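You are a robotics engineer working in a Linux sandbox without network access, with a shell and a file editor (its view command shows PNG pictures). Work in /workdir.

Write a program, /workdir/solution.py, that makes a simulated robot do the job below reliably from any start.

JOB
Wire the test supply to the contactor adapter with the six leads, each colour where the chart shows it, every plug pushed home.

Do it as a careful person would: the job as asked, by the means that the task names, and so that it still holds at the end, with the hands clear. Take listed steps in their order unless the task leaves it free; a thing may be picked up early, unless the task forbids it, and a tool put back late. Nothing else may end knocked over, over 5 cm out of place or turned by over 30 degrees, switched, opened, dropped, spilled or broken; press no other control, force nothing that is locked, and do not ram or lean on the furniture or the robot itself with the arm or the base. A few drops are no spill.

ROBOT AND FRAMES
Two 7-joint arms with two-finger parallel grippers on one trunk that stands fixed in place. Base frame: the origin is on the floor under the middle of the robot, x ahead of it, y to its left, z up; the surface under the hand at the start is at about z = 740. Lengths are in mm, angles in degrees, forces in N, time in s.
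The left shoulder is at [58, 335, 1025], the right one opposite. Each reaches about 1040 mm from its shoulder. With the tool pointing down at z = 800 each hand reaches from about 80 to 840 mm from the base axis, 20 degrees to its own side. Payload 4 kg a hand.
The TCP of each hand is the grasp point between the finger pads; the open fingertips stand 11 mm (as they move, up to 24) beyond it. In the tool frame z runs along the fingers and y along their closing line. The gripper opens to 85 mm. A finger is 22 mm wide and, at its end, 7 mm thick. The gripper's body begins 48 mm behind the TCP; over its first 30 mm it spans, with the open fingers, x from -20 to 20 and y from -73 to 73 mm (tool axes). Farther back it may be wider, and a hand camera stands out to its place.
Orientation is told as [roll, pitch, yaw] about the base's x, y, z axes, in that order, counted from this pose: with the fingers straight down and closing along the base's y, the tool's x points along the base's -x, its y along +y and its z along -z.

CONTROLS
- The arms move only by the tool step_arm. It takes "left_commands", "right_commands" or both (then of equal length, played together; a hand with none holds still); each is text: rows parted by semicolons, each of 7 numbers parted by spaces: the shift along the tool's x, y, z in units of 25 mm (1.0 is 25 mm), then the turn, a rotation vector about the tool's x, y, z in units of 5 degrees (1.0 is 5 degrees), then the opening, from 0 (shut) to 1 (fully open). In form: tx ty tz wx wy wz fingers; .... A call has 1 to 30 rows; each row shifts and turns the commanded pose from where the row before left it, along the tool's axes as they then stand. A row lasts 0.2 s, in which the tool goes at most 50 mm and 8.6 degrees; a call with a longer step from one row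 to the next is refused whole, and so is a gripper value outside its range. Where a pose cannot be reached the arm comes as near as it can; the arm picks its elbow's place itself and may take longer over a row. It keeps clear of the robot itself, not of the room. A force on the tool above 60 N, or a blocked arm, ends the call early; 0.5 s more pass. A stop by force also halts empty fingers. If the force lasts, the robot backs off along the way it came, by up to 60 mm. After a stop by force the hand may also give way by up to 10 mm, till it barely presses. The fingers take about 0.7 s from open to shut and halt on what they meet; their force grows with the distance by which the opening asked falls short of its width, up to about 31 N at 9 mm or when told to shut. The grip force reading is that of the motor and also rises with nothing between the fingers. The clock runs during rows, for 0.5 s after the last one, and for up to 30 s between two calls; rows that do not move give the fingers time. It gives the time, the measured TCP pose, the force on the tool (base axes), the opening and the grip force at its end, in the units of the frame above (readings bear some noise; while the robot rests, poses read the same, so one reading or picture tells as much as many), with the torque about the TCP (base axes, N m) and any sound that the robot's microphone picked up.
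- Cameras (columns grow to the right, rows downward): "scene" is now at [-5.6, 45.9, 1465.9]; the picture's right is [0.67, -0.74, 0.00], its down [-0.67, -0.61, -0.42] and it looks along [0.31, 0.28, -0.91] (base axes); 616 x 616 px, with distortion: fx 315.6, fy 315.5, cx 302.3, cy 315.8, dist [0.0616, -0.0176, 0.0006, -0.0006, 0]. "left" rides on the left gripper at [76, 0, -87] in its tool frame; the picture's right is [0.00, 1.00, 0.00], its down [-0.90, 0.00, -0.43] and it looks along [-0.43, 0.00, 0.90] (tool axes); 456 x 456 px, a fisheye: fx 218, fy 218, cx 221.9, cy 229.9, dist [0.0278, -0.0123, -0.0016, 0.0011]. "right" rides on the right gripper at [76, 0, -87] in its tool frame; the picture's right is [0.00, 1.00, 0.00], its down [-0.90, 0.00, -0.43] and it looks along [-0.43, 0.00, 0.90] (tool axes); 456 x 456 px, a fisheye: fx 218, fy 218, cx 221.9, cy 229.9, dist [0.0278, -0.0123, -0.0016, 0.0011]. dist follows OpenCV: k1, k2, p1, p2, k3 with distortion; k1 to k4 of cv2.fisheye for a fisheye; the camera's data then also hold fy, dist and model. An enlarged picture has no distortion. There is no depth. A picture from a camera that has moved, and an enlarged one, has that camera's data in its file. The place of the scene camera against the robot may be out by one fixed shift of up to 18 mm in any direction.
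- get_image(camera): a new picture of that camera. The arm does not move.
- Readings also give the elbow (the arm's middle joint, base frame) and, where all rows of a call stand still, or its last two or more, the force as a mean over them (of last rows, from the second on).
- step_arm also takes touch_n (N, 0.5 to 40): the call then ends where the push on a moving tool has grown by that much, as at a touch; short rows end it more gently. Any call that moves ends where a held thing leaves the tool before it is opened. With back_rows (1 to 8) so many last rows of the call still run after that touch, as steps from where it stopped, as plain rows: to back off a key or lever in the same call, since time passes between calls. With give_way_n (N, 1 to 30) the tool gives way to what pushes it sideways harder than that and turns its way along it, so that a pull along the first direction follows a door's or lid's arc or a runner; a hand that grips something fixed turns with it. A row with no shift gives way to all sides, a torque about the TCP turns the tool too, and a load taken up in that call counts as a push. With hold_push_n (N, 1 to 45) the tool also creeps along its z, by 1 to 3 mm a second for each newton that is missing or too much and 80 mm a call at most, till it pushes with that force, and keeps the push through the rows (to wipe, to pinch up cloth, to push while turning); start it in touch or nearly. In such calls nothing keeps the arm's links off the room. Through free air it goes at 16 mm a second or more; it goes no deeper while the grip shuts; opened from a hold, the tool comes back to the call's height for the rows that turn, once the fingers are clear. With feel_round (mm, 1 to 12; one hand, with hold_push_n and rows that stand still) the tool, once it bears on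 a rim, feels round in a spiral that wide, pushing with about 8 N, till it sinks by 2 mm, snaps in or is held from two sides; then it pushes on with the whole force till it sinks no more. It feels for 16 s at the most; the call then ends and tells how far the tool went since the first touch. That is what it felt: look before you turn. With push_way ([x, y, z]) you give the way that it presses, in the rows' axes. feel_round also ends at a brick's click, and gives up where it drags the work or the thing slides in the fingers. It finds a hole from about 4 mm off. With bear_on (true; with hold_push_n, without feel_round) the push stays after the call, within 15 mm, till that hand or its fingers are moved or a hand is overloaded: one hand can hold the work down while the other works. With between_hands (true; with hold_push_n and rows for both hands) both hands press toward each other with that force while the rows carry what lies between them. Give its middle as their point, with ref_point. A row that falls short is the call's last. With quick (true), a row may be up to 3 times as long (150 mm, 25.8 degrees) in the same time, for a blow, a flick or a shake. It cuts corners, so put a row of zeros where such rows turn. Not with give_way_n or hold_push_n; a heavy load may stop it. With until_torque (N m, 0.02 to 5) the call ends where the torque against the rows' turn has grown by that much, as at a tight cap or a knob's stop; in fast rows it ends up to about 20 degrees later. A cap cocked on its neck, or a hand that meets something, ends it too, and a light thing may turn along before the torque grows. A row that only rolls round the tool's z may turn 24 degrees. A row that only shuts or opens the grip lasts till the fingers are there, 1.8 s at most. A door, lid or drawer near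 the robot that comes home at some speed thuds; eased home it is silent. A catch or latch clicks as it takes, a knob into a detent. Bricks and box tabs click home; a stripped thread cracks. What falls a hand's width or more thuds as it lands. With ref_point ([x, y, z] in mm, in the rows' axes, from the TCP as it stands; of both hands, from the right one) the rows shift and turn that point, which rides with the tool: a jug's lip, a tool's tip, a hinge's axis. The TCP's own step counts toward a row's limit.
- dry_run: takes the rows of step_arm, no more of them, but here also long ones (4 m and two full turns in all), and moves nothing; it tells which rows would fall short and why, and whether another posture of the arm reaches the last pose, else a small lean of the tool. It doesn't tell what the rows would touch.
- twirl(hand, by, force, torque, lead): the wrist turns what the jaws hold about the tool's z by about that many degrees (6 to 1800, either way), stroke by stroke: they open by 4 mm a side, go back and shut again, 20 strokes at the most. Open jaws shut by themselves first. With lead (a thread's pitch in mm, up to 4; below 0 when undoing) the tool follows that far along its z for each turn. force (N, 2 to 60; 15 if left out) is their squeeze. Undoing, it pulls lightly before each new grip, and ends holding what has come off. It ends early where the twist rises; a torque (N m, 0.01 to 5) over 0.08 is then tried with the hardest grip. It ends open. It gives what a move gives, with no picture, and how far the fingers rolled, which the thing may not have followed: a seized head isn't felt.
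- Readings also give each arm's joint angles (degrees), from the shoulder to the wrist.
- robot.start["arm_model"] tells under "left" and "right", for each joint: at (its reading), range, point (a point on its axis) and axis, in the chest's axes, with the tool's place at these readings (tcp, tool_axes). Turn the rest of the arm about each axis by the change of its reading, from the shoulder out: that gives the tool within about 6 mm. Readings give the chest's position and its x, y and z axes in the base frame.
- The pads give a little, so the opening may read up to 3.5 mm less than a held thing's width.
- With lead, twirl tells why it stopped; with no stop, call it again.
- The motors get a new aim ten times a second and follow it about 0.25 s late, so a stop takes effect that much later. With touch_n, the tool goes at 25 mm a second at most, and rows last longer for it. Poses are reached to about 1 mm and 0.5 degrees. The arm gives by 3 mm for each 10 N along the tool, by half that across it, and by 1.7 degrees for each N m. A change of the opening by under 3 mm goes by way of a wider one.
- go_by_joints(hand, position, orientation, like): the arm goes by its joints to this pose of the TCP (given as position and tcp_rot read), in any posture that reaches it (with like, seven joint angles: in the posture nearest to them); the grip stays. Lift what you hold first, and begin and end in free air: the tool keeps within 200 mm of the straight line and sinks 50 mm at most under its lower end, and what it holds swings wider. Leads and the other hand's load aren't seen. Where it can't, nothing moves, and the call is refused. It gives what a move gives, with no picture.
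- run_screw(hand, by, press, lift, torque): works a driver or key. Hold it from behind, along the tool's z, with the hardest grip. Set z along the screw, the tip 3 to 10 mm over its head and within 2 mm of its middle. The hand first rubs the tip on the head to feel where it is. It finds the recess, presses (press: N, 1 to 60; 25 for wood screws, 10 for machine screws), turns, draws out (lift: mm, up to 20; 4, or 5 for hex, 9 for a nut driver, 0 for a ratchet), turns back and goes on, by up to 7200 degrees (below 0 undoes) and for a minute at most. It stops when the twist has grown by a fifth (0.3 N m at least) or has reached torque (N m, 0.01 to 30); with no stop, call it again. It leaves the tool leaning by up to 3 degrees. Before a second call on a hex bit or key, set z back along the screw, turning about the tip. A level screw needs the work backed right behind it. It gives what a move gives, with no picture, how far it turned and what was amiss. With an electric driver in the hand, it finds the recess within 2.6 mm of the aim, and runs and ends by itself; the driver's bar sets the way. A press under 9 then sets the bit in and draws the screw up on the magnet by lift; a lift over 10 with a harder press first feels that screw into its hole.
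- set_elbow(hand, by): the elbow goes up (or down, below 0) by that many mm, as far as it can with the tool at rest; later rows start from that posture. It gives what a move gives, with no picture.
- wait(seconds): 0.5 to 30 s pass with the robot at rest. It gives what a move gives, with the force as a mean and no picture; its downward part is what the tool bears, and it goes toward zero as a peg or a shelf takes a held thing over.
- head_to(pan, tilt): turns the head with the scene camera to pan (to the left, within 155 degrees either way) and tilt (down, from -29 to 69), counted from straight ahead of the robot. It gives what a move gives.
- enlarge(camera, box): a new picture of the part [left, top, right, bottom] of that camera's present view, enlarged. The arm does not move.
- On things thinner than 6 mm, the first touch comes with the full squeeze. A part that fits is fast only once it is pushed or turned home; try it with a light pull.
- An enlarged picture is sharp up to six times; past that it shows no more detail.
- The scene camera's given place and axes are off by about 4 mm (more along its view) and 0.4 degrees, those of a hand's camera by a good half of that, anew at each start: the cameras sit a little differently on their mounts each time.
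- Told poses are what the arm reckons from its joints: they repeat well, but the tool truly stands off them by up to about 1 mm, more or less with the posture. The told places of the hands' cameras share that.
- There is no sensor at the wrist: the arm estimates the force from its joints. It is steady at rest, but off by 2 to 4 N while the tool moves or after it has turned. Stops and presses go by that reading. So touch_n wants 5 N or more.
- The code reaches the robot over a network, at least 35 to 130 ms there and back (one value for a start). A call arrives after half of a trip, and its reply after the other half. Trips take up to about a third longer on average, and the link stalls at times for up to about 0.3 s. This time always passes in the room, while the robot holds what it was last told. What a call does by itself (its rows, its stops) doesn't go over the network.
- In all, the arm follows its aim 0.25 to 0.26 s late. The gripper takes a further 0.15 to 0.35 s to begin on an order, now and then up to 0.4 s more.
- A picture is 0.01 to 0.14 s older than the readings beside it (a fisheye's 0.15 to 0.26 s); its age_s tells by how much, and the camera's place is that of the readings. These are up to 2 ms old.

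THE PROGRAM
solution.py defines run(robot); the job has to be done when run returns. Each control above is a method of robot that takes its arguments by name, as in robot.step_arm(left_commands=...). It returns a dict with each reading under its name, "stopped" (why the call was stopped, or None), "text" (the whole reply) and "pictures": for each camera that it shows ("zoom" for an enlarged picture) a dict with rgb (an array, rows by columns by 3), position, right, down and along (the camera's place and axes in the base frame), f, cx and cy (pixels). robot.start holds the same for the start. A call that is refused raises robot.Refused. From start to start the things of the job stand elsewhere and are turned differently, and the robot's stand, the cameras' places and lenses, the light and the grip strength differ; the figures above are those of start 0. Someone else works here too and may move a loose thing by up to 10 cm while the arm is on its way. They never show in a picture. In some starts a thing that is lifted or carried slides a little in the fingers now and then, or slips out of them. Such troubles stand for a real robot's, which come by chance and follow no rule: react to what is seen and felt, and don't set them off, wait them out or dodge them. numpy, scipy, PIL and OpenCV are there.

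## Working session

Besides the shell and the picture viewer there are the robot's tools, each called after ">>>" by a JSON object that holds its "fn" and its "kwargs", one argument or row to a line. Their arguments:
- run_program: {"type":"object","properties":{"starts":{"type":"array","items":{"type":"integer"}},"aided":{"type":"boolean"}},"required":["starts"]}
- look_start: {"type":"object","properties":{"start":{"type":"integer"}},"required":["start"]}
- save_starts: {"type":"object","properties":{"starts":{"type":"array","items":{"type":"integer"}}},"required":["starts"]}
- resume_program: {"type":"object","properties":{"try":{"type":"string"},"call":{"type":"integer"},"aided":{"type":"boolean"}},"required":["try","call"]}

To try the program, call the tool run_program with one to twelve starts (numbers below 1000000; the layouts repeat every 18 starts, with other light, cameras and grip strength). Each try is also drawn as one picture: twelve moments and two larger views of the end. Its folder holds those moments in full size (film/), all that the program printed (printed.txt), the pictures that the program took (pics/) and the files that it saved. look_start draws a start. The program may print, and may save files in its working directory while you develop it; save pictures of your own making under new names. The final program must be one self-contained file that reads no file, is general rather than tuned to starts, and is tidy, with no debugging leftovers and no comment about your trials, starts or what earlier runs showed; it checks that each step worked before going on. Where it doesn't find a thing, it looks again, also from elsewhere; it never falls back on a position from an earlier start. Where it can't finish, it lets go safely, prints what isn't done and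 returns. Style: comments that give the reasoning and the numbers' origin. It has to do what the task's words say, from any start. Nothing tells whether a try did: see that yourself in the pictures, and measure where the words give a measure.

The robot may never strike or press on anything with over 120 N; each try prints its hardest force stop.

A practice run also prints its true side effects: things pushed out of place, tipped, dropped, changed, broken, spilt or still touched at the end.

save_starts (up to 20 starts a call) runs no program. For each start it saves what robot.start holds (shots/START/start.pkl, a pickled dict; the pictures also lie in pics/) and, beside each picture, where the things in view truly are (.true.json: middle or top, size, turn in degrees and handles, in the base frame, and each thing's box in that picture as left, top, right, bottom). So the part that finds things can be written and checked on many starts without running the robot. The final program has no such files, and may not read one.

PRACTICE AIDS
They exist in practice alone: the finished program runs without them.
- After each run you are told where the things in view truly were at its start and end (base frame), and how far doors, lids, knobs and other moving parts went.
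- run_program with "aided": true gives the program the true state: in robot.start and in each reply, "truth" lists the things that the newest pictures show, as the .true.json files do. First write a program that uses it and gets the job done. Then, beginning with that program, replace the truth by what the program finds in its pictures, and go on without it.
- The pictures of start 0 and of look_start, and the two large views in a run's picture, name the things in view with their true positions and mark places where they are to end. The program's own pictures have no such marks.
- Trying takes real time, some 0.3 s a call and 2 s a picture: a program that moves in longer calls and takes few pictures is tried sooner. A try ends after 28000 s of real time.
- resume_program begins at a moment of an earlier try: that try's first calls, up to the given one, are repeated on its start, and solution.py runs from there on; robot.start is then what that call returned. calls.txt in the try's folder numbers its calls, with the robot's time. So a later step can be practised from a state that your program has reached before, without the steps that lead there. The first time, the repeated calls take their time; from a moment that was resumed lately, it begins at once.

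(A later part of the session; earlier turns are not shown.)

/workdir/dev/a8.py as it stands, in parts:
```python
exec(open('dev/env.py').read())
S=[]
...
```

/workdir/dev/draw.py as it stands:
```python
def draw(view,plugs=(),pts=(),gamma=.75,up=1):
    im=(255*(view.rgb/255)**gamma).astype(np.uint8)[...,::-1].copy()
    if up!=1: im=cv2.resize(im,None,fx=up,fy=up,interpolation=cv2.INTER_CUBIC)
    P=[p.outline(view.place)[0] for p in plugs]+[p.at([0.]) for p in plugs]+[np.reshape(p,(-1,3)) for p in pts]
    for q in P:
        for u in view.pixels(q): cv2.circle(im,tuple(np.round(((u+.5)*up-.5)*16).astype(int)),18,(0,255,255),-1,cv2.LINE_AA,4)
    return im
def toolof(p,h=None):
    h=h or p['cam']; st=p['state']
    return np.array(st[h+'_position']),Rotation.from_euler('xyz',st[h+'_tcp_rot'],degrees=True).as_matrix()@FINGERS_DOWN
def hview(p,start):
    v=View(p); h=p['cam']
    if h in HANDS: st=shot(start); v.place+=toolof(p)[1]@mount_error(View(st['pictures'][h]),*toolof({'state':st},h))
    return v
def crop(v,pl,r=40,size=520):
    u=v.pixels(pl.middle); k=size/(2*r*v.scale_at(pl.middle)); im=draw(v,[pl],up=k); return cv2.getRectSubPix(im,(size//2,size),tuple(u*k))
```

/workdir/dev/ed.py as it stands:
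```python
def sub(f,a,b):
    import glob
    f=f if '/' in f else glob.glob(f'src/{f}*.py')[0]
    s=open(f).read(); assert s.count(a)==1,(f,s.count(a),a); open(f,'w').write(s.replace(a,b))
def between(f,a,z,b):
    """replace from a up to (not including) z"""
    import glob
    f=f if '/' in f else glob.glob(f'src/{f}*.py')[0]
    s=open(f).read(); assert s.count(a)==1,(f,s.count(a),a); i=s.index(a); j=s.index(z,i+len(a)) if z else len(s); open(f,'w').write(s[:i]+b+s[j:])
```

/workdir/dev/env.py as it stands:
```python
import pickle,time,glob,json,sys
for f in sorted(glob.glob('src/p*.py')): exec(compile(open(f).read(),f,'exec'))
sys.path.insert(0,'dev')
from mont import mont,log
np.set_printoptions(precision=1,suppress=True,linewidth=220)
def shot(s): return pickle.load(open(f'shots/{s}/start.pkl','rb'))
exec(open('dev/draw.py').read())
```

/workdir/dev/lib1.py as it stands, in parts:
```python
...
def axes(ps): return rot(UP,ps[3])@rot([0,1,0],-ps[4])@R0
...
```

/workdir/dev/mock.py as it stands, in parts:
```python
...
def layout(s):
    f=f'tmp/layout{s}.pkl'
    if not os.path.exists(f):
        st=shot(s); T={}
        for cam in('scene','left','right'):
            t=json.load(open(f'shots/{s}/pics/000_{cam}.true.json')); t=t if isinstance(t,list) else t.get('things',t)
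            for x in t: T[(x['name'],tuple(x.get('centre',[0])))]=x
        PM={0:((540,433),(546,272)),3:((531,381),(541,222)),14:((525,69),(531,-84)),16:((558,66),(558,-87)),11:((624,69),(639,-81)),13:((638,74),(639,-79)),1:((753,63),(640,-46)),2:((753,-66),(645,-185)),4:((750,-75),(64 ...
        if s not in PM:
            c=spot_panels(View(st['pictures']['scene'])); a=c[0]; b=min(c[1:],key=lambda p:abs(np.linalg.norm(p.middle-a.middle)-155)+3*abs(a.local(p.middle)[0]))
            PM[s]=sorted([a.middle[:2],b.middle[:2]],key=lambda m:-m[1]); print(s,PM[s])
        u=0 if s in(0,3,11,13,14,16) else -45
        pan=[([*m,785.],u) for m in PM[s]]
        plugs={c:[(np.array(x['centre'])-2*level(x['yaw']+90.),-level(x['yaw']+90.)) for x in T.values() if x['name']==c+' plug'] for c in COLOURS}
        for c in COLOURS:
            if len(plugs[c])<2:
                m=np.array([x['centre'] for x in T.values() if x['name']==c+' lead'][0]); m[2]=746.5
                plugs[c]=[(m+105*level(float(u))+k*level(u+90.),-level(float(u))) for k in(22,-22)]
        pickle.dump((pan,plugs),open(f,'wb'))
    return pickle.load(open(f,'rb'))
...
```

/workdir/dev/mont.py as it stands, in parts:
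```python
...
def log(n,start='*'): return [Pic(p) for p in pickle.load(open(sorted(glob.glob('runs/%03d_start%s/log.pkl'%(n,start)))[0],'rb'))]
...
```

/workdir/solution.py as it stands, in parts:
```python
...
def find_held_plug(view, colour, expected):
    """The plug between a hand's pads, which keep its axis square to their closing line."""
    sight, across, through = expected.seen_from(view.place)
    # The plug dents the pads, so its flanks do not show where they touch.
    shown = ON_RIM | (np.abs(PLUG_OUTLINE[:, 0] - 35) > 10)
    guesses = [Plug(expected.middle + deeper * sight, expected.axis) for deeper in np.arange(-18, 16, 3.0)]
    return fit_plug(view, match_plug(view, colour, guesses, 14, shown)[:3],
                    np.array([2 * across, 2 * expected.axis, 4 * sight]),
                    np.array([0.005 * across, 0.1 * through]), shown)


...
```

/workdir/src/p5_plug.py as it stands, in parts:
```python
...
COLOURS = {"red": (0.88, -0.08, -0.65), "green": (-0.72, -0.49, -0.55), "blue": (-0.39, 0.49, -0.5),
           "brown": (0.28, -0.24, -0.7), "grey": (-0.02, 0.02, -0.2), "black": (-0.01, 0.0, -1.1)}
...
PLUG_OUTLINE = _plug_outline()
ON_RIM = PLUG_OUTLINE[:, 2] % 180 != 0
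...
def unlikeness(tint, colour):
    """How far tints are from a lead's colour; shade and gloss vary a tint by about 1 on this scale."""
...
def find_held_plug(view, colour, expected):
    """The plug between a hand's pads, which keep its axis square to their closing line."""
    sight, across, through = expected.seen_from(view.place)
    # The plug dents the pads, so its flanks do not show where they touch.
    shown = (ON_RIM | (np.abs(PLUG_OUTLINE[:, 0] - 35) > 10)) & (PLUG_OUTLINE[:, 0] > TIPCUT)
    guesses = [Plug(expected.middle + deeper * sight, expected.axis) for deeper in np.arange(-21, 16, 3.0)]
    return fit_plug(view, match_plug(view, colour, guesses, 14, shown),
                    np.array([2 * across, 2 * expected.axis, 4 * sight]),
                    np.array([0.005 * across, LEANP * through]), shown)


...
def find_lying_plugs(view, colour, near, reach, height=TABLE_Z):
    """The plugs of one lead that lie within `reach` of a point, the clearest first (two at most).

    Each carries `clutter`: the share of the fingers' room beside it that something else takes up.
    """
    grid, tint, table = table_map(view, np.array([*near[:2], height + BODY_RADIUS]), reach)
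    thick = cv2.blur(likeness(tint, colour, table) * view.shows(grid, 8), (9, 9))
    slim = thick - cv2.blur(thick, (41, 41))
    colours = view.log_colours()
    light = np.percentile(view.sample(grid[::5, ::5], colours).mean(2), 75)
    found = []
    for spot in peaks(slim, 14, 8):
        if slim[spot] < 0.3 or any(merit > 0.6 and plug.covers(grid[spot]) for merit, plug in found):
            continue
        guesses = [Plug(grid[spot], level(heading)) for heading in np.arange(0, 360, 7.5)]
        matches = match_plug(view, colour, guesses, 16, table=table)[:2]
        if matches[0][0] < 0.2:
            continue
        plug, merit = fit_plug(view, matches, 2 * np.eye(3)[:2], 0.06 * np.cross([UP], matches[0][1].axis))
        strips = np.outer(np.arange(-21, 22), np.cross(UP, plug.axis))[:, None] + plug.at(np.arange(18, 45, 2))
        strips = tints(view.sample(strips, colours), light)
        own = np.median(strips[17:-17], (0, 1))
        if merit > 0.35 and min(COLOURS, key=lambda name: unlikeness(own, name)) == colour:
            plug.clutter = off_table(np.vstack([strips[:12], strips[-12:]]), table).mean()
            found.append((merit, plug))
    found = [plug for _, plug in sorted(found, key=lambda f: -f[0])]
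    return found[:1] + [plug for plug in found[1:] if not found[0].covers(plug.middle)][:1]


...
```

```bash
cd /workdir && python3 - <<'EOF'
exec(open('dev/ed.py').read())
sub('p5','''(ON_RIM | (np.abs(PLUG_OUTLINE[:, 0] - 35) > 10)) & (PLUG_OUTLINE[:, 0] > TIPCUT)''','''ON_RIM | (np.abs(PLUG_OUTLINE[:, 0] - 35) > 10)''')
sub('p5','LEANP * through','0.1 * through')
EOF
cat > dev/a11.py <<'EOF'
src=open('src/p5_plug.py').read().replace("        if merit > ","        if min(COLOURS, key=lambda name: unlikeness(own, name)) == colour: OWN.append((merit,matches[0][0],plug))\n        if merit > ")
exec(open('dev/env.py').read()); exec(src)
R={c:([],[]) for c in COLOURS}
def test(p,s):
    global OWN
    v=hview(p,s); ray=v.axes@[*((len(v.rgb)/2-v.centre)/v.focal),1]; near=v.place+ray*(746-v.place[2])/ray[2]
    T=[x for cam in('scene','left','right') for t in [json.load(open(f'shots/{s}/pics/000_{cam}.true.json'))] for x in (t if isinstance(t,list) else t['things'])]
    for c in COLOURS:
        OWN=[]; r=find_lying_plugs(v,c,near,200 if p['cam']=='scene' else 140)
        for me,sc,pl in OWN:
            ok=any(np.linalg.norm(pl.middle-t['centre'])<22 for t in T if t['name']==c+' plug') if c!='black' else me>.45
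            R[c][not ok].append(f'{100*sc:.0f}/{100*me/sc**.5:.0f}')
for i in (2,3,4): test(log(17)[i],2)
for i in (5,23,25,26): test(log(18)[i],2)
for s in (0,13,17):
    for p in log(12,s)[3:6]: test(p,s)
for c in R: print(c,'TRUE',*sorted(R[c][0])[:14]); print('   FALSE',*sorted(R[c][1])[::-1][:14])
EOF
python3 dev/a11.py
```

```text
red TRUE 34/9 40/36 43/28 59/93 59/97 60/86 61/92 62/55 62/97 63/95 63/96 63/97 64/79 64/85
   FALSE 57/95 41/49 33/21 27/13 21/27
green TRUE 40/56 50/91 50/97 52/99 54/91 54/94 56/54 57/55 57/92 57/95 57/98 58/99 60/96 61/55
   FALSE 52/95 52/88 32/6 29/45 29/41 29/38 29/38 27/29 27/18 26/29 24/34 24/30 24/30 24/29
blue TRUE 34/20 41/59 45/59 45/59 55/96 55/96 56/86 57/80 57/83 57/98 58/92 59/97 59/97 64/96
   FALSE 41/35 41/30 32/29 31/29 27/56 27/46 26/56 26/55 26/50 26/49 26/47 26/43 26/36 26/32
brown TRUE 46/63 59/99 61/56 61/89 61/93 61/93 61/98 62/96 62/97 63/92 63/93 63/94 63/96 63/99
   FALSE 30/35 30/34 30/32 29/42 24/28 20/25
grey TRUE 52/79 52/84 53/84 55/33 56/38 56/80 56/81 56/84 57/35 57/36 59/37 59/49 59/80 61/40
   FALSE 65/78 36/48 36/36 35/49 35/28 34/49 34/13 33/43 33/43 33/33 33/31 31/55 31/45 30/48
black TRUE 54/99 57/86 58/87 60/73 60/95 61/86 61/93 62/85 64/92 64/97 65/88 68/68
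   FALSE 63/49 59/46 32/50 32/26 31/40 30/41 30/23 29/42 28/26 27/53 27/42 27/36 27/14 27/11
```

```bash
cd /workdir && wc -l src/*.py dev/*.py && cat src/p0_head.py src/p1_arm.py
```

```text
    60 src/p0_head.py
   218 src/p1_arm.py
   284 src/p2_body.py
   159 src/p3_view.py
   156 src/p4_box.py
   238 src/p5_plug.py
   103 src/p6_plan.py
   450 src/p7_job.py
    10 src/p8_run.py
    42 dev/a1.py
    14 dev/a10.py
    17 dev/a11.py
    12 dev/a12.py
    17 dev/a13.py
    14 dev/a2.py
    22 dev/a3.py
    17 dev/a4.py
    19 dev/a5.py
     9 dev/a6.py
    11 dev/a7.py
    14 dev/a8.py
    12 dev/a9.py
    16 dev/draw.py
    28 dev/e1.py
    33 dev/e10.py
    33 dev/e11.py
    23 dev/e12.py
    12 dev/e13.py
     5 dev/e14.py
    29 dev/e2.py
    27 dev/e3.py
    20 dev/e4.py
    21 dev/e5.py
    37 dev/e6.py
    64 dev/e7.py
    19 dev/e8.py
    18 dev/e9.py
     9 dev/ed.py
     7 dev/env.py
     1 dev/few.py
    32 dev/full.py
    30 dev/kin0.py
    86 dev/lib0.py
    38 dev/lib1.py
   116 dev/mock.py
     6 dev/model0.py
    20 dev/mont.py
    32 dev/spy.py
  2660 total
"""Wire the test supply to the contactor adapter with six banana leads.

The plugs lie flat and the sockets face up, so each lead is handled like this:
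one hand lifts it by a plug until the other plug hangs pin down, the second hand
takes that plug out of the air, the hands swap heights and the first hand takes
its own plug anew in the same way.  Both plugs are then upright and in hand, and
each is steered into its socket with that hand's camera and pushed home.

Lengths are in mm, angles in degrees and forces in N unless a name says otherwise.
"""
import functools
import itertools

import cv2
import numpy as np
from scipy import ndimage, optimize
from scipy.spatial.transform import Rotation

HANDS = ("left", "right")
OTHER = {"left": "right", "right": "left"}
SIDE = {"left": 1, "right": -1}
UP = np.array([0.0, 0.0, 1.0])
TABLE_Z = 740.0


class Trouble(Exception):
    """A step did not work; the message says which."""


class NoWay(Trouble):
    """A move was not begun, since the arm has no free way to its goal."""


def unit(v):
    v = np.asarray(v, float)
    return v / np.linalg.norm(v, axis=-1, keepdims=True)


def level(heading):
    """The level unit vector with this heading."""
    a = np.radians(heading)
    return np.stack([np.cos(a), np.sin(a), np.zeros_like(a)], -1)


def heading_of(v):
    return np.degrees(np.arctan2(v[1], v[0]))


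def wrapped(angle):
    return (angle + 180.0) % 360.0 - 180.0


def turn(axis, radians):
    """Rotation matrices about one axis, for one angle or an array of them."""
    x, y, z = axis
    k = np.array([[0, -z, y], [z, 0, -x], [-y, x, 0]], float)
    a = np.asarray(radians, float)[..., None, None]
    return np.eye(3) + np.sin(a) * k + (1 - np.cos(a)) * (k @ k)


# --------------------------------------------------------------------------- hand and arm

# A hand's pose is [x, y, z, heading, tilt]: the place of GRIP, the way that the side
# without the camera faces, and how far the fingers lean that way from straight down.
# The closing line is always level.
FINGERS_DOWN = np.diag([-1.0, 1.0, -1.0])
GRIP = np.array([0.0, 0.0, 14.0])   # tool frame: 10 mm short of the nearly shut fingertips
PAD_END, PAD_HALF = 24.0, 11.0      # fingertip beyond the TCP, and half a finger's width
FULL_OPEN = 85.0
AJAR = 23.0                         # 5 mm clear of a plug on each side, and still slim
STRAIN_LIMIT = 8.0                  # in the units of Arm.strain: a joint about 4 degrees from its stop


def pose(place, heading, tilt):
    return np.array([*place, heading, tilt], float)


def shifted(hand_pose, by):
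    return hand_pose + np.array([*by, 0.0, 0.0])


def tool_axes(hand_pose):
    heading, tilt = np.radians(hand_pose[..., 3]), np.radians(hand_pose[..., 4])
    return turn(UP, heading) @ turn((0, 1, 0), -tilt) @ FINGERS_DOWN


def tcp_of(hand_pose):
    return hand_pose[..., :3] - tool_axes(hand_pose) @ GRIP


def _hand_balls():
    """Balls (x, y, z, radius; tool frame) that fill the hand at 22 mm opening, from its outline."""
    balls = []
    for side in (-1, 1):
        for x in (-7, 7):
            balls += [(x, side * 14, z, 4) for z in (20, 12)]                      # fingertip
            balls += [(x * 0.6, side * 17, z, 7) for z in (6, -6)]                 # finger
            balls += [(x, side * y, z, 7)                                          # outer link
                      for y, z in zip(np.linspace(37, 59, 6), np.linspace(-20, -64, 6))]
            balls += [(x * 1.6, side * 19, z, 9) for z in (-20, -36, -52)]         # inner link
        balls += [(0, side * 45, -75, 20), (0, side * 20, -70, 22),                # palm
                  (55, side * 25, -145, 24), (-47, side * 8, -96, 16)]             # wrist bulge, back box
    balls += [(80, 0, -100, 21), (52, 0, -115, 12), (-47, 0, -114, 18)]            # camera, its stalk
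    balls += [(0, 0, z, 42) for z in range(-120, -300, -35)]
    return np.array(balls, float)


HAND_BALLS = _hand_balls()


def hand_balls(tcp, axes):
    """The hand's balls in the base frame, for one tool pose or an array of them."""
    centres = tcp[..., None, :] + HAND_BALLS[:, :3] @ np.swapaxes(axes, -1, -2)
    return np.concatenate([centres, np.broadcast_to(HAND_BALLS[:, 3:], (*centres.shape[:-1], 1))], -1)


def gap_between(a, b):
    """The smallest gap between two sets of balls."""
    apart = np.sqrt(sum((a[..., :, None, k] - b[..., None, :, k]) ** 2 for k in range(3)))
    return (apart - a[..., :, None, 3] - b[..., None, :, 3]).min((-1, -2))


def rod(a, b, radius, count):
    """Balls along a link."""
    centres = a[..., None, :] + (b - a)[..., None, :] * np.linspace(0, 1, count)[:, None]
    return np.concatenate([centres, np.full((*centres.shape[:-1], 1), float(radius))], -1)


class Arm:
    """Kinematics of one arm (joint angles in radians), to foresee joint limits and clearances."""

    def __init__(self, model, chest):
        self.at = np.radians(model["at"])
        self.low, self.high = np.radians(model["range"]).T
        self.points = np.array(model["point"]) + chest
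        self.axes = unit(model["axis"])
        self.tcp = np.array(model["tcp"]) + chest
        self.tool = Rotation.from_matrix(np.array(model["tool_axes"]).T).as_matrix()
        # With all joints at zero the arm stands straight up and its axes alternate z, y, z, ...
        tcp, tool, points, axes = (v[0] for v in self.forward(np.zeros((1, 7))))
        self.sense = np.sign(axes[np.arange(7), [2, 1, 2, 1, 2, 1, 2]])
        self.shoulder, self.tool_at_zero = points[1], tool
        self.upper, self.fore, self.hand = np.diff([points[1, 2], points[3, 2], points[5, 2], tcp[2]])
        # The mast with the head stands midway between the shoulders.
        self.mast = np.vstack([rod(chest - 290 * UP, chest + 400 * UP, 40, 18), [*(chest + 470 * UP), 90]])

    def forward(self, q):
        """TCP, tool axes, and each joint's point and axis, for rows of joint angles."""
        spin = np.broadcast_to(np.eye(3), (len(q), 3, 3))
        shift = np.zeros((len(q), 3))
        points, axes = [], []
        for j in range(7):
            points.append(spin @ self.points[j] + shift)
            axes.append(spin @ self.axes[j])
            spin = spin @ turn(self.axes[j], q[:, j] - self.at[j])
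            shift = points[-1] - spin @ self.points[j]
        return spin @ self.tcp + shift, spin @ self.tool, np.stack(points, 1), np.stack(axes, 1)

    def jacobian(self, tcp, _, points, axes):
        """For each joint, how it shifts (in hand lengths) and turns the tool."""
        return np.concatenate([np.cross(axes, tcp[:, None] - points) / self.hand, axes], 2)

    def follow(self, q, hand_pose, rounds=3):
        """Bring postures to a nearby pose with the least joint motion, as the robot does in rows.

        Gives the new postures and how far (about mm) each falls short.
        """
        place, axes_wanted, free = tcp_of(hand_pose), tool_axes(hand_pose), np.ones(q.shape)
        for done in range(rounds + 1):
            tcp, tool, points, axes = self.forward(q)
            error = np.hstack([(place - tcp) / self.hand,
                               Rotation.from_matrix(axes_wanted @ tool.transpose(0, 2, 1)).as_rotvec()])
            if done == rounds:
                return q, np.linalg.norm(error, axis=1) * self.hand
            jac = self.jacobian(tcp, tool, points, axes) * free[..., None]   # a joint at its stop drops out
            step = jac @ np.linalg.solve(jac.transpose(0, 2, 1) @ jac + 1e-3 * np.eye(6), error[..., None])
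            q = np.clip(q + step[..., 0], self.low, self.high)
            free = (q > self.low) & (q < self.high)

    def postures(self, hand_pose):
        """Postures within the joint limits for a pose: the elbow swung to either side, shoulder
        and wrist bent forward.  Small link offsets are left out (a few degrees)."""
        tool = tool_axes(hand_pose)
        reach = tcp_of(hand_pose) - self.hand * tool[:, 2] - self.shoulder
        far = np.linalg.norm(reach)
        bend = (far ** 2 - self.upper ** 2 - self.fore ** 2) / (2 * self.upper * self.fore)
        if abs(bend) >= 1:
            return np.zeros((0, 7))
        along = reach / far
        aside = unit(np.cross(UP, along))
        swing = np.radians(np.arange(-60, 61, 10.0))[:, None]
        foot = (far ** 2 + self.upper ** 2 - self.fore ** 2) / (2 * far)
        elbow = foot * along + np.sqrt(self.upper ** 2 - foot ** 2) * (
            np.cos(swing) * np.cross(along, aside) + np.sin(swing) * aside)
        a = np.zeros((len(elbow), 7))
        a[:, 0], a[:, 1] = np.arctan2(elbow[:, 1], elbow[:, 0]), np.arccos(elbow[:, 2] / self.upper)
        frame = turn(UP, a[:, 0]) @ turn((0, 1, 0), a[:, 1])
        fore = np.einsum("nij,ni->nj", frame, reach - elbow)
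        a[:, 2], a[:, 3] = np.arctan2(fore[:, 1], fore[:, 0]), np.arccos(bend)
        frame = frame @ turn(UP, a[:, 2]) @ turn((0, 1, 0), a[:, 3])
        m = frame.transpose(0, 2, 1) @ tool @ self.tool_at_zero.T
        a[:, 4], a[:, 5] = np.arctan2(m[:, 1, 2], m[:, 0, 2]), np.arccos(np.clip(m[:, 2, 2], -1, 1))
        a[:, 6] = np.arctan2(m[:, 2, 1], -m[:, 2, 0])
        q = np.radians(wrapped(np.degrees(a * self.sense)))
        return q[((q > self.low) & (q < self.high)).all(1)]

    def easy_postures(self, hand_pose, roll=0):
        """The postures within STRAIN_LIMIT; with roll = 1 or -1, those with the hand rolled that way."""
        q = self.postures(hand_pose)
        return q[(self.strain(q) < STRAIN_LIMIT) & (self.roll(q) * roll >= 0)]

    @staticmethod
    def roll(q):
        """How far the hand is rolled against the upper arm."""
        return q[..., 4] + q[..., 6]

    def elbow_swings(self, q, hand_pose):
        """The postures met by swinging the elbow either way with the hand at rest: (steps, 2, joints)."""
        q, ways, chain = np.vstack([q, q]), None, []
        for _ in range(22):
            q, _ = self.follow(q, hand_pose)
            chain.append(q)
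            idle = np.linalg.svd(self.jacobian(*self.forward(q)))[0][..., -1]
            ways = idle * ([[1], [-1]] if ways is None else np.sign(np.sum(idle * ways, 1))[:, None])
            q = np.clip(q + 0.14 * ways, self.low, self.high)
        return np.array(chain)

    def easiest(self, hand_pose, roll=0):
        """The mean strain of the three easiest postures for a pose, since the elbow drifts and
        needs leeway, and the arm's balls in the easiest."""
        q = self.easy_postures(hand_pose, roll)
        if len(q) < 3:
            return 50.0, hand_balls(tcp_of(hand_pose), tool_axes(hand_pose))
        strain = self.strain(q)
        return np.sort(strain)[:3].mean(), self.balls(q[[strain.argmin()]])[0]

    def balls(self, q):
        """Balls that fill the whole arm; its links are about 92 mm thick."""
        tcp, tool, points, _ = self.forward(q)
        return np.concatenate([rod(points[:, 1] - 280 * UP, points[:, 1], 52, 6),
                               rod(points[:, 1], points[:, 3], 58, 9),
                               rod(points[:, 3], points[:, 5], 52, 8), hand_balls(tcp, tool)], 1)

    def strain(self, q):
        """How awkward postures are: under 1 is easy, over STRAIN_LIMIT the arm may fall short."""
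        _, _, points, _ = self.forward(q)
        degrees = np.degrees(q)
        spare = np.degrees(np.minimum(q - self.low, self.high - q))
        links = np.concatenate([rod(points[:, 1], points[:, 3], 58, 6),
                                rod(points[:, 3], points[:, 5], 52, 6)], 1)

        def near(value, wanted):
            return np.maximum(0, 1 - value / wanted) ** 2

        along = unit(points[:, 5] - points[:, 1])
        elbow = points[:, 3] - points[:, 1]
        elbow_aside = np.sum(unit(elbow - along * np.sum(elbow * along, 1)[:, None])
                             * unit(np.cross(UP, along)), 1)
        return (near(spare, np.array([25, 20, 25, 11, 25, 16, 25])) @ [12, 12, 12, 12, 12, 12, 1.5]
                + 12 * near(degrees[:, 3], 45)                       # elbow stretched
                + 4 * near(degrees[:, 5], 30)                        # wrist straight or bent back
                + 1.5 * near(degrees[:, 1], 10)                      # shoulder likewise
                + 12 * near(gap_between(links, self.mast), 70)
                + 0.8 * elbow_aside ** 2)

    def track(self, q, path):
        """Follow a path of poses from each posture; gives for each step the postures and the worst
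        strain so far."""
        trail, strains = [], []
        for hand_pose in path:
            before = q
            q, short = self.follow(q, hand_pose)
            whip = np.degrees(np.abs(q - before).max(1))     # a joint races near a singular posture
            strains.append(self.strain(q) + 4 * short + (np.maximum(0, whip - 14) / 9) ** 2)
            trail.append(q)
        return np.array(trail), np.maximum.accumulate(strains)
```

```bash
cd /workdir && cat src/p2_body.py src/p3_view.py
```

```text
# --------------------------------------------------------------------------- moving and looking

def change_between(a, b):
    change = b - a
    change[..., 3] = wrapped(change[..., 3])
    return change


def path_through(poses):
    """Straight moves through poses (of one hand or both), in steps of at most 30 mm and 6 degrees."""
    path = [poses[0]]
    for goal in poses[1:]:
        change = change_between(path[-1], goal)
        count = int(np.ceil(max(np.linalg.norm(change[..., :3], axis=-1).max() / 30,
                                np.linalg.norm(change[..., 3:], axis=-1).max() / 6, 1)))
        path += list(np.linspace(path[-1], path[-1] + change, count + 1)[1:])


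def crowding(gaps):
    """The cost of coming nearer to the robot's other parts than at first; 8 mm of gap is the limit."""
    cost = 12 * np.maximum(0, 1 - gaps / 45) ** 2
    return cost.max(0) - cost[0]


class Body:
    """The robot: keeps its last readings, the pose that each hand was told to take, and what it holds."""

    def __init__(self, robot):
        self.robot, self.reading = robot, robot.start
        chest = np.array(robot.start["chest position"])
        self.arms = {hand: Arm(robot.start["arm_model"][hand], chest) for hand in HANDS}
        self.opening = {hand: min(FULL_OPEN, self.width(hand)) for hand in HANDS}
        self.holds = {}          # hand: how it holds a plug
        self.sounds = []
        self.room_gap = lambda balls: (balls[..., 2] - balls[..., 3] - TABLE_Z).min(-1)
        self.aim, self.told, self.lenses, self.mounts, self.mount_errors = {}, {}, {}, {}, {}
        for camera in ("scene", *HANDS):
            picture = robot.start["pictures"].get(camera) or robot.get_image(camera=camera)["pictures"][camera]
            self.lenses[camera] = View(picture)
        for hand in HANDS:
            self.count_from_here(hand)
            lens, (tcp, axes) = self.lenses[hand], self.tool(hand)
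            self.mounts[hand] = ((lens.place - tcp) @ axes, axes.T @ lens.axes)
            self.mount_errors[hand] = mount_error(lens, tcp, axes)

    # Readings

    def tool(self, hand):
        spin = Rotation.from_euler("xyz", self.reading[hand + "_tcp_rot"], degrees=True)
        return np.array(self.reading[hand + "_position"]), spin.as_matrix() @ FINGERS_DOWN

    def pose(self, hand):
        tcp, axes = self.tool(hand)
        heading = heading_of(axes[:, 1]) - 90
        return pose(tcp + axes @ GRIP, heading, np.degrees(np.arctan2(axes[:, 2] @ level(heading), -axes[2, 2])))

    def joints(self, hand):
        return np.radians([self.reading[hand + "_joint angles"]])

    def width(self, hand):
        return self.reading[hand + "_gripper_width"]

    def has_plug(self, hand):
        """A plug's body is 13 mm thick and may read 3.5 mm less; sleeve and cable are under 8 mm."""
        return 9 < self.width(hand) < 15.5

    def note(self, reading):
        self.reading = reading
        self.sounds += [line for line in reading["text"].split("\n") if line.startswith("heard")]

    def count_from_here(self, hand):
        self.aim[hand], self.told[hand] = self.pose(hand), self.tool(hand)

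    def check_holds(self):
        lost = [hand for hand in self.holds if not self.has_plug(hand)]
        for hand in lost:
            self.let_go(hand)
        if lost:
            raise Trouble(f"the plug slipped out of the {lost[0]} hand")

    # Moves

    def play(self, rows, **options):
        """Send rows of [shift in mm, turn in degrees] with each hand's present opening."""
        commands = {hand + "_commands": ";".join(
            " ".join(f"{v:.5f}" for v in (*row[:3] / 25, *row[3:] / 5, self.opening[hand] / FULL_OPEN))
            for row in rows[hand]) for hand in rows}
        self.note(self.robot.step_arm(**commands, **options))

    def set_fingers(self, hand, opening):
        self.opening[hand] = opening
        self.play({hand: np.zeros((1, 6))})

    def grip(self, hand, how):
        self.set_fingers(hand, 0)
        if not self.has_plug(hand):
            width = self.width(hand)
            self.let_go(hand)
            raise Trouble(f"the {hand} hand shut to {width} mm instead of on a plug")
        self.holds[hand] = how

    def let_go(self, hand, opening=AJAR):
        self.holds.pop(hand, None)
        self.set_fingers(hand, opening)

    def pause(self, seconds):
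        self.note(self.robot.wait(seconds=seconds))
        self.check_holds()

    def glide(self, goals, seconds=0.2, ease=0.0, rest=0, **options):
        """Move one or both hands straight to their goals; tells whether nothing stopped the move.

        With ease = 1 the speed rises and falls as one smooth wave, which hardly sets a hanging
        plug swinging once the move lasts two of its periods (1.1 s each).
        """
        changes = {hand: change_between(self.aim[hand], goal) for hand, goal in goals.items()}
        # A row may go 50 mm and turn 8.6 degrees; the first also makes up for any error in the told pose.
        least = max(max(np.linalg.norm(c[:3]) / 45, np.linalg.norm(c[3:]) / 7.8) for c in changes.values())
        count = int(max(1, np.ceil(least * (1 + ease)), round(seconds / 0.2)))
        if count + rest > 30:                                        # too long for one call
            halfway = {hand: self.aim[hand] + change / 2 for hand, change in changes.items()}
            return (self.glide(halfway, seconds / 2, ease, **options)
                    and self.glide(goals, seconds / 2, ease, rest, **options))
        share = np.linspace(0, 1, count + 1)
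        share -= ease * np.sin(2 * np.pi * share) / (2 * np.pi)
        rows = {}
        for hand, change in changes.items():
            way = self.aim[hand] + change * share[:, None]
            places, axes = tcp_of(way), tool_axes(way)
            places[0], axes[0] = self.told[hand]
            shifts = np.einsum("nij,ni->nj", axes[:-1], np.diff(places, axis=0))
            turns = Rotation.from_matrix(axes[:-1].transpose(0, 2, 1) @ axes[1:]).as_rotvec(degrees=True)
            rows[hand] = np.vstack([np.hstack([shifts, turns]), np.zeros((rest, 6))])
            self.aim[hand], self.told[hand] = way[-1], (places[-1], axes[-1])
        self.play(rows, **options)
        stopped, short = self.reading["stopped"], "as far as the arm can" in self.reading["text"]
        if stopped or short:
            for hand in goals:
                self.count_from_here(hand)
        self.check_holds()
        if stopped and "touch_n" not in options:
            raise Trouble(f"a move was {stopped}")
        if short and not stopped and any(np.abs(change_between(self.aim[h], goals[h])).max() > 4 for h in goals):
            raise Trouble("an arm fell short of its goal")
        return not stopped

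    def nudge(self, hand, by, seconds=0.2, **options):
        return self.glide({hand: shifted(self.aim[hand], by)}, seconds, **options)

    def cost_of(self, moves, **postures):
        """Rehearse straight moves, each {hand: goal}: the worst strain plus the cost of coming near
        anything.  It starts from the present postures, or from each of those given for one hand."""
        poses = [np.array([self.aim[hand] for hand in HANDS])]
        for goals in moves:
            poses.append(np.array([goals.get(hand, last) for hand, last in zip(HANDS, poses[-1])]))
        paths, cost, balls = path_through(poses), 0.0, {}
        for k, (hand, arm) in enumerate(self.arms.items()):
            q = postures.get(hand, self.joints(hand))
            balls[hand] = arm.balls(q)
            if any(hand in goals for goals in moves):
                trail, strain = arm.track(q, paths[:, k])
                balls[hand] = arm.balls(trail.reshape(-1, 7)).reshape(*trail.shape[:2], -1, 4)
                cost = cost + strain[-1] + self.cost_of_nearness(balls[hand], arm.mast)
        return np.squeeze(cost + crowding(gap_between(*balls.values())))

    def cost_of_nearness(self, balls, others):
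        room = self.room_gap(balls[..., 6:, :])               # the first six are the shoulder's fixed post
        wanted = np.minimum(room[[0, -1]].min(0), 20)         # a move may begin or end close to the work
        return crowding(gap_between(balls, others)) + np.maximum(0, wanted - room.min(0)) / 2

    def others(self, hand):
        """Balls that fill the rest of the robot."""
        return np.vstack([self.arms[OTHER[hand]].balls(self.joints(OTHER[hand]))[0], self.arms[hand].mast])

    def choose_posture(self, hand, goal, then=(), roll=0, stray=150.0):
        """The best posture for a goal, its cost, and whether a straight move leads to it.

        It has to be easy for the straight moves `then`, and must be reached without coming near
        anything or going more than `stray` off the straight line.
        """
        arm, now, others = self.arms[hand], self.joints(hand), self.others(hand)
        q = np.vstack([arm.track(now, path_through([self.aim[hand], goal]))[0][-1], arm.easy_postures(goal, roll)])
        q, _ = arm.follow(q, goal, 6)
        trail, strain = arm.track(q, path_through([goal, *then]))
        cost, effort = strain[-1] + STRAIN_LIMIT * (arm.roll(q) * roll < 0), 0.8 + 0.3 * np.abs(q - now).max(1)
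        effort[0] = 0
        line = np.linspace(tcp_of(self.aim[hand]), tcp_of(goal), 20)

        def rank(i):
            return cost[i] + effort[i] + 100 * (cost[i] >= STRAIN_LIMIT)

        best = None
        for i in sorted(range(len(q)), key=rank):
            if best is not None and rank(i) >= rank(best):
                break
            if i == 0:
                cost[i] = max(cost[i], self.cost_of([{hand: goal}]))
            else:
                way = np.linspace(now[0], q[i], 20)
                cost[i] += (self.cost_of_nearness(arm.balls(way), others)
                            + max(0, np.linalg.norm(arm.forward(way)[0] - line, axis=1).max() - stray) / 5)
            cost[i] += crowding(gap_between(arm.balls(trail[:, i]), others))
            best = i if best is None else min(best, i, key=rank)
        return q[best], cost[best], best == 0

    def by_joints(self, hand, goal, q):
        orientation = Rotation.from_matrix(tool_axes(goal) @ FINGERS_DOWN).as_euler("xyz", degrees=True)
        try:
            self.note(self.robot.go_by_joints(hand=hand, position=tcp_of(goal).tolist(),
                                              orientation=orientation.tolist(), like=np.degrees(q).tolist()))
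        except self.robot.Refused as refusal:
            raise NoWay(f"the {hand} arm refused a move: {refusal}") from None
        self.count_from_here(hand)
        self.check_holds()
        if np.abs(change_between(self.aim[hand], goal)).max() > 4:
            raise Trouble(f"the {hand} arm stopped on its way")
        self.aim[hand], self.told[hand] = goal, (tcp_of(goal), tool_axes(goal))

    def reach(self, hand, goal, then=(), roll=0, stray=150.0):
        """Go to a pose, straight or by joints, in a posture that suits the moves to follow."""
        q, cost, straight = self.choose_posture(hand, goal, then, roll, stray)
        if cost >= STRAIN_LIMIT:
            raise NoWay(f"the {hand} arm has no free way to its goal")
        if straight:
            self.glide({hand: goal}, ease=0.3)
        else:
            self.by_joints(hand, goal, q)

    def swing_elbow(self, hand, moves):
        """With the hand at rest, put the elbow where straight moves are easiest, above all the first."""
        arm, here = self.arms[hand], self.aim[hand]
        chain = arm.elbow_swings(self.joints(hand), here)
        q = chain.reshape(-1, 7)
        gaps = gap_between(arm.balls(q), self.others(hand))
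        on_the_way = (arm.strain(q) + np.maximum(0, min(45, gaps[0]) - gaps) / 4).reshape(-1, 2)
        whole = self.cost_of(moves, **{hand: q})
        after = (self.cost_of(moves[:1], **{hand: q}) + np.minimum(whole - whole.min(), 2 * STRAIN_LIMIT)) / 2
        cost = np.maximum.accumulate(on_the_way) / 2 + after.reshape(-1, 2) + 0.1 * np.arange(len(chain))[:, None]
        steps, way = np.unravel_index(cost.argmin(), cost.shape)
        if cost.min() < cost[0, 0] - 1:
            for step in [*range(5, steps - 1, 5), steps]:      # in short moves the hand stays within 10 mm
                self.by_joints(hand, here, chain[step, way])

    def prepare(self, *moves):
        """Make ready for straight moves, each {hand: goal}."""
        if self.cost_of(moves) > STRAIN_LIMIT / 2:
            for hand in moves[0]:
                self.swing_elbow(hand, moves)
            if self.cost_of(moves[:1]) > 2 * STRAIN_LIMIT:
                raise NoWay("the arms have no free way to their goals")

    # Pictures

    def lens(self, camera):
        """The camera's whole view where it now stands (its picture is an old one)."""
        lens = self.lenses[camera]
        if camera in HANDS:
            (tcp, axes), (place, spin) = self.tool(camera), self.mounts[camera]
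            lens.place, lens.axes = tcp + axes @ place, axes @ spin
        return lens

    def look_toward(self, pan):
        """Turn the head and take a wide picture."""
        self.note(self.robot.head_to(pan=float(pan), tilt=58.0))
        self.lenses["scene"] = View(self.robot.get_image(camera="scene")["pictures"]["scene"])
        return self.lenses["scene"]

    def zoom(self, camera, point, reach):
        """An enlarged picture of what lies within `reach` of a point."""
        lens = self.lens(camera)
        ray = unit(point - lens.place)
        side = unit(np.cross(lens.axes[:, 1], ray))
        rim = lens.pixels(point + reach * np.array([side, -side, np.cross(ray, side), -np.cross(ray, side)]))
        size = lens.rgb.shape[0]
        half = np.clip(np.ptp(rim, axis=0).max() / 2, 0.08 * size, 0.35 * size)
        middle = np.clip((rim.min(0) + rim.max(0)) / 2, half, size - half)
        box = np.round([*(middle - half), *(middle + half)]).astype(int).tolist()
        view = View(self.robot.enlarge(camera=camera, box=box)["pictures"]["zoom"])
        if camera in HANDS:
            view.place += self.tool(camera)[1] @ self.mount_errors[camera]
        return view


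# --------------------------------------------------------------------------- pictures

class View:
    """A picture with its camera: maps between pixels and the base frame."""

    def __init__(self, picture):
        self.rgb = picture["rgb"]
        self.place = np.array(picture["position"], float)
        self.axes = np.column_stack([picture["right"], picture["down"], picture["along"]])
        self.focal = np.array([picture["f"], picture.get("fy", picture["f"])])
        self.centre = np.array([picture["cx"], picture["cy"]])
        self.lens, self.dist = picture.get("model"), picture.get("dist")

    def pixels(self, points):
        c = (np.asarray(points, float) - self.place) @ self.axes
        x, y, z = c[..., 0], c[..., 1], c[..., 2]
        k = self.dist
        if self.lens == "fisheye":
            r = np.hypot(x, y) + 1e-9
            t = np.arctan2(r, z)
            scale = t * (1 + k[0] * t ** 2 + k[1] * t ** 4 + k[2] * t ** 6 + k[3] * t ** 8) / r
            x, y = x * scale, y * scale
        else:
            x, y = x / np.maximum(z, 1e-3), y / np.maximum(z, 1e-3)
            if k is not None:
                r2 = np.minimum(x * x + y * y, 4.0)      # the polynomial folds back beyond the corners
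                scale = 1 + k[0] * r2 + k[1] * r2 ** 2 + k[4] * r2 ** 3
                x, y = (x * scale + 2 * k[2] * x * y + k[3] * (r2 + 2 * x * x),
                        y * scale + k[2] * (r2 + 2 * y * y) + 2 * k[3] * x * y)
        return np.stack([x, y], -1) * self.focal + self.centre

    def shows(self, points, margin=2):
        uv = self.pixels(points)
        return ((uv > margin) & (uv < np.array(self.rgb.shape[1::-1]) - 1 - margin)).all(-1)

    def sample(self, points, image=None):
        """The colour (or that of another image of the same size) at points of the base frame."""
        image = self.rgb.astype(np.float32) if image is None else image
        uv = self.pixels(points).astype(np.float32)
        flat = uv.reshape(-1, 2)
        padded = np.zeros((-(-len(flat) // 1024) * 1024, 2), np.float32)     # remap wants a modest 2-D map
        padded[:len(flat)] = flat
        found = cv2.remap(image, padded.reshape(-1, 1024, 2), None, cv2.INTER_LINEAR,
                          borderMode=cv2.BORDER_REPLICATE)
        return found.reshape(len(padded), -1)[:len(flat)].reshape(*uv.shape[:-1], *image.shape[2:])

    def smooth(self):
        return cv2.GaussianBlur(self.rgb.astype(np.float32), (0, 0), 0.8)

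    def vivid(self):
        """The picture with its hues made stronger: a grey plug differs from the table in little else."""
        return self.smooth + 3 * cv2.GaussianBlur(self.smooth - self.smooth.mean(2, keepdims=True), (0, 0), 0.6)

    def log_colours(self, blur=0.8):
        """Logarithms of the colours: their differences do not depend on light or colour cast."""
        return np.log(cv2.GaussianBlur(self.rgb.astype(np.float32), (0, 0), blur) + 12)

    def scale_at(self, point):
        """Pixels per mm."""
        return self.focal[0] / ((point - self.place) @ self.axes[:, 2])


def level_grid(centre, reach, step):
    """Points of a level square about a centre, as an array of rows and columns."""
    offsets = np.arange(-reach, reach + step / 2, step)
    x, y = np.meshgrid(offsets, offsets)
    return np.stack([x, y, np.zeros_like(x)], -1) + centre


def peaks(score, apart, count):
    """(row, column) of the highest spots of a map that lie some cells apart."""
    score, found = score.astype(float), []
    for _ in range(count):
        r, c = np.unravel_index(score.argmax(), score.shape)
        found.append((r, c))
        score[max(0, r - apart):r + apart + 1, max(0, c - apart):c + apart + 1] = -np.inf
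    return found


def moved(image, by):
    """The image sampled at each pixel plus an offset (columns, rows)."""
    return cv2.warpAffine(image, np.float32([[1, 0, -by[0]], [0, 1, -by[1]]]), image.shape[1::-1],
                          borderMode=cv2.BORDER_REPLICATE)


def edge_lines(view, points, tangents):
    """Where points of an outline lie in a picture, and the unit vectors across the outline there."""
    uv = view.pixels(points)
    along = unit(view.pixels(points + 0.1 * tangents) - uv)
    return uv, along[:, ::-1] * [1, -1]


def fit_outline(view, outline, spread, reaches, dark_left=False):
    """Pull a model's outline onto the edges of a picture.

    outline(changes) gives points and tangents; `spread` is how large each change is likely to
    be, and `reaches` how far (mm) edges are sought in each round; with dark_left only those count
    that are darker left of the tangent.  Gives the changes and the share of the outline on edges.
    """
    image = view.smooth if dark_left else view.vivid
    spread = np.array(spread, float)
    changes = np.zeros(len(spread))
    scale = view.scale_at(outline(changes)[0].mean(0))
    for reach in reaches:
        uv, across = edge_lines(view, *outline(changes))
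        span = max(2.0, reach * scale)
        steps = np.arange(-np.ceil(span) - 2, np.ceil(span) + 2.1, 0.5)
        spots = uv[:, None] + steps[:, None] * across[:, None]
        profile = np.mean([cv2.remap(image, np.float32(spots + k * across[:, None, ::-1] * [1, -1]), None,
                                     cv2.INTER_LINEAR, borderMode=cv2.BORDER_REPLICATE) for k in (-1, 0, 1)], 0)
        slope = profile[:, 4:] - profile[:, :-4]
        slope = np.linalg.norm(np.minimum(slope, 0) if dark_left else slope, axis=2)
        slope /= profile.mean((1, 2))[:, None] + 20
        before, here, after, steps = slope[:, :-2], slope[:, 1:-1], slope[:, 2:], steps[3:-3]
        merit = np.tanh(here / 0.25) * np.exp(-(steps / span) ** 2) * (here > before) * (here >= after)
        pick = np.arange(len(uv)), merit.argmax(1)
        before, here, after = before[pick], here[pick], after[pick]
        offset = steps[pick[1]] + 0.25 * np.clip((after - before) / (2 * here - before - after + 1e-9), -1, 1)
        edges = uv + offset[:, None] * across
        clear = np.tanh(here / 0.15) ** 2 * (merit[pick] > 0) * view.shows(outline(changes)[0])

        def misses(c):
            return np.sum((view.pixels(outline(c)[0]) - edges) * across, 1)

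        slopes = np.column_stack([misses(changes + 0.01 * c) + offset for c in np.diag(spread)]) * 100
        step = np.zeros(len(spread))
        for tolerance in (span, span / 2, span / 3, span / 3):
            # Edges are good to about half a pixel; far-off ones belong to something else.
            weight = clear / (1 + ((slopes @ step - offset) / tolerance) ** 2) ** 2 / 0.5 ** 2
            step = np.linalg.solve(slopes.T * weight @ slopes + np.eye(len(spread)),
                                   slopes.T * weight @ offset - changes / spread)
        changes += step * spread
    return changes, np.mean(clear * (np.abs(misses(changes)) < max(1.0, 0.25 * scale)))


def mount_error(view, tcp, axes):
    """How far (tool frame) a hand's camera truly sits from its told place, judged by where it
    sees its own fully open pads; zeros if they do not show clearly."""
    points, tangents = [], []
    for side in (1, -1):
        # A pad's outline against the room: its far edge, its end and its rounded near corner.
        corners = np.array([(-11, 42.7, -26), (-11, 42.7, 11), (9, 42.7, 11), (9, 49.2, 11)])
        for a, b in zip(corners * [1, side, 1], corners[1:] * [1, side, 1]):
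            points += list(np.linspace(a, b, 14)[3:-3])
            tangents += [side * unit(a - b)] * 8
    points, tangents = tcp + np.array(points) @ axes.T, np.array(tangents) @ axes.T
    inward = unit(np.cross(tangents, points - view.place))
    errors = np.array(list(itertools.product(np.arange(-9, 9.1, 1.5), repeat=3)))
    spots = points - (errors @ axes.T)[:, None]
    light = view.log_colours().mean(2)
    contrast = np.tanh(view.sample(spots - inward, light) - view.sample(spots + inward, light))
    rough = errors[contrast.mean(1).argmax()]
    change, support = fit_outline(view, lambda c: (points - axes @ (rough + c), tangents), (2, 2, 2),
                                  (1.5, 1.0, 1.0), dark_left=True)
    return (rough + change) * (support > 0.6)
```

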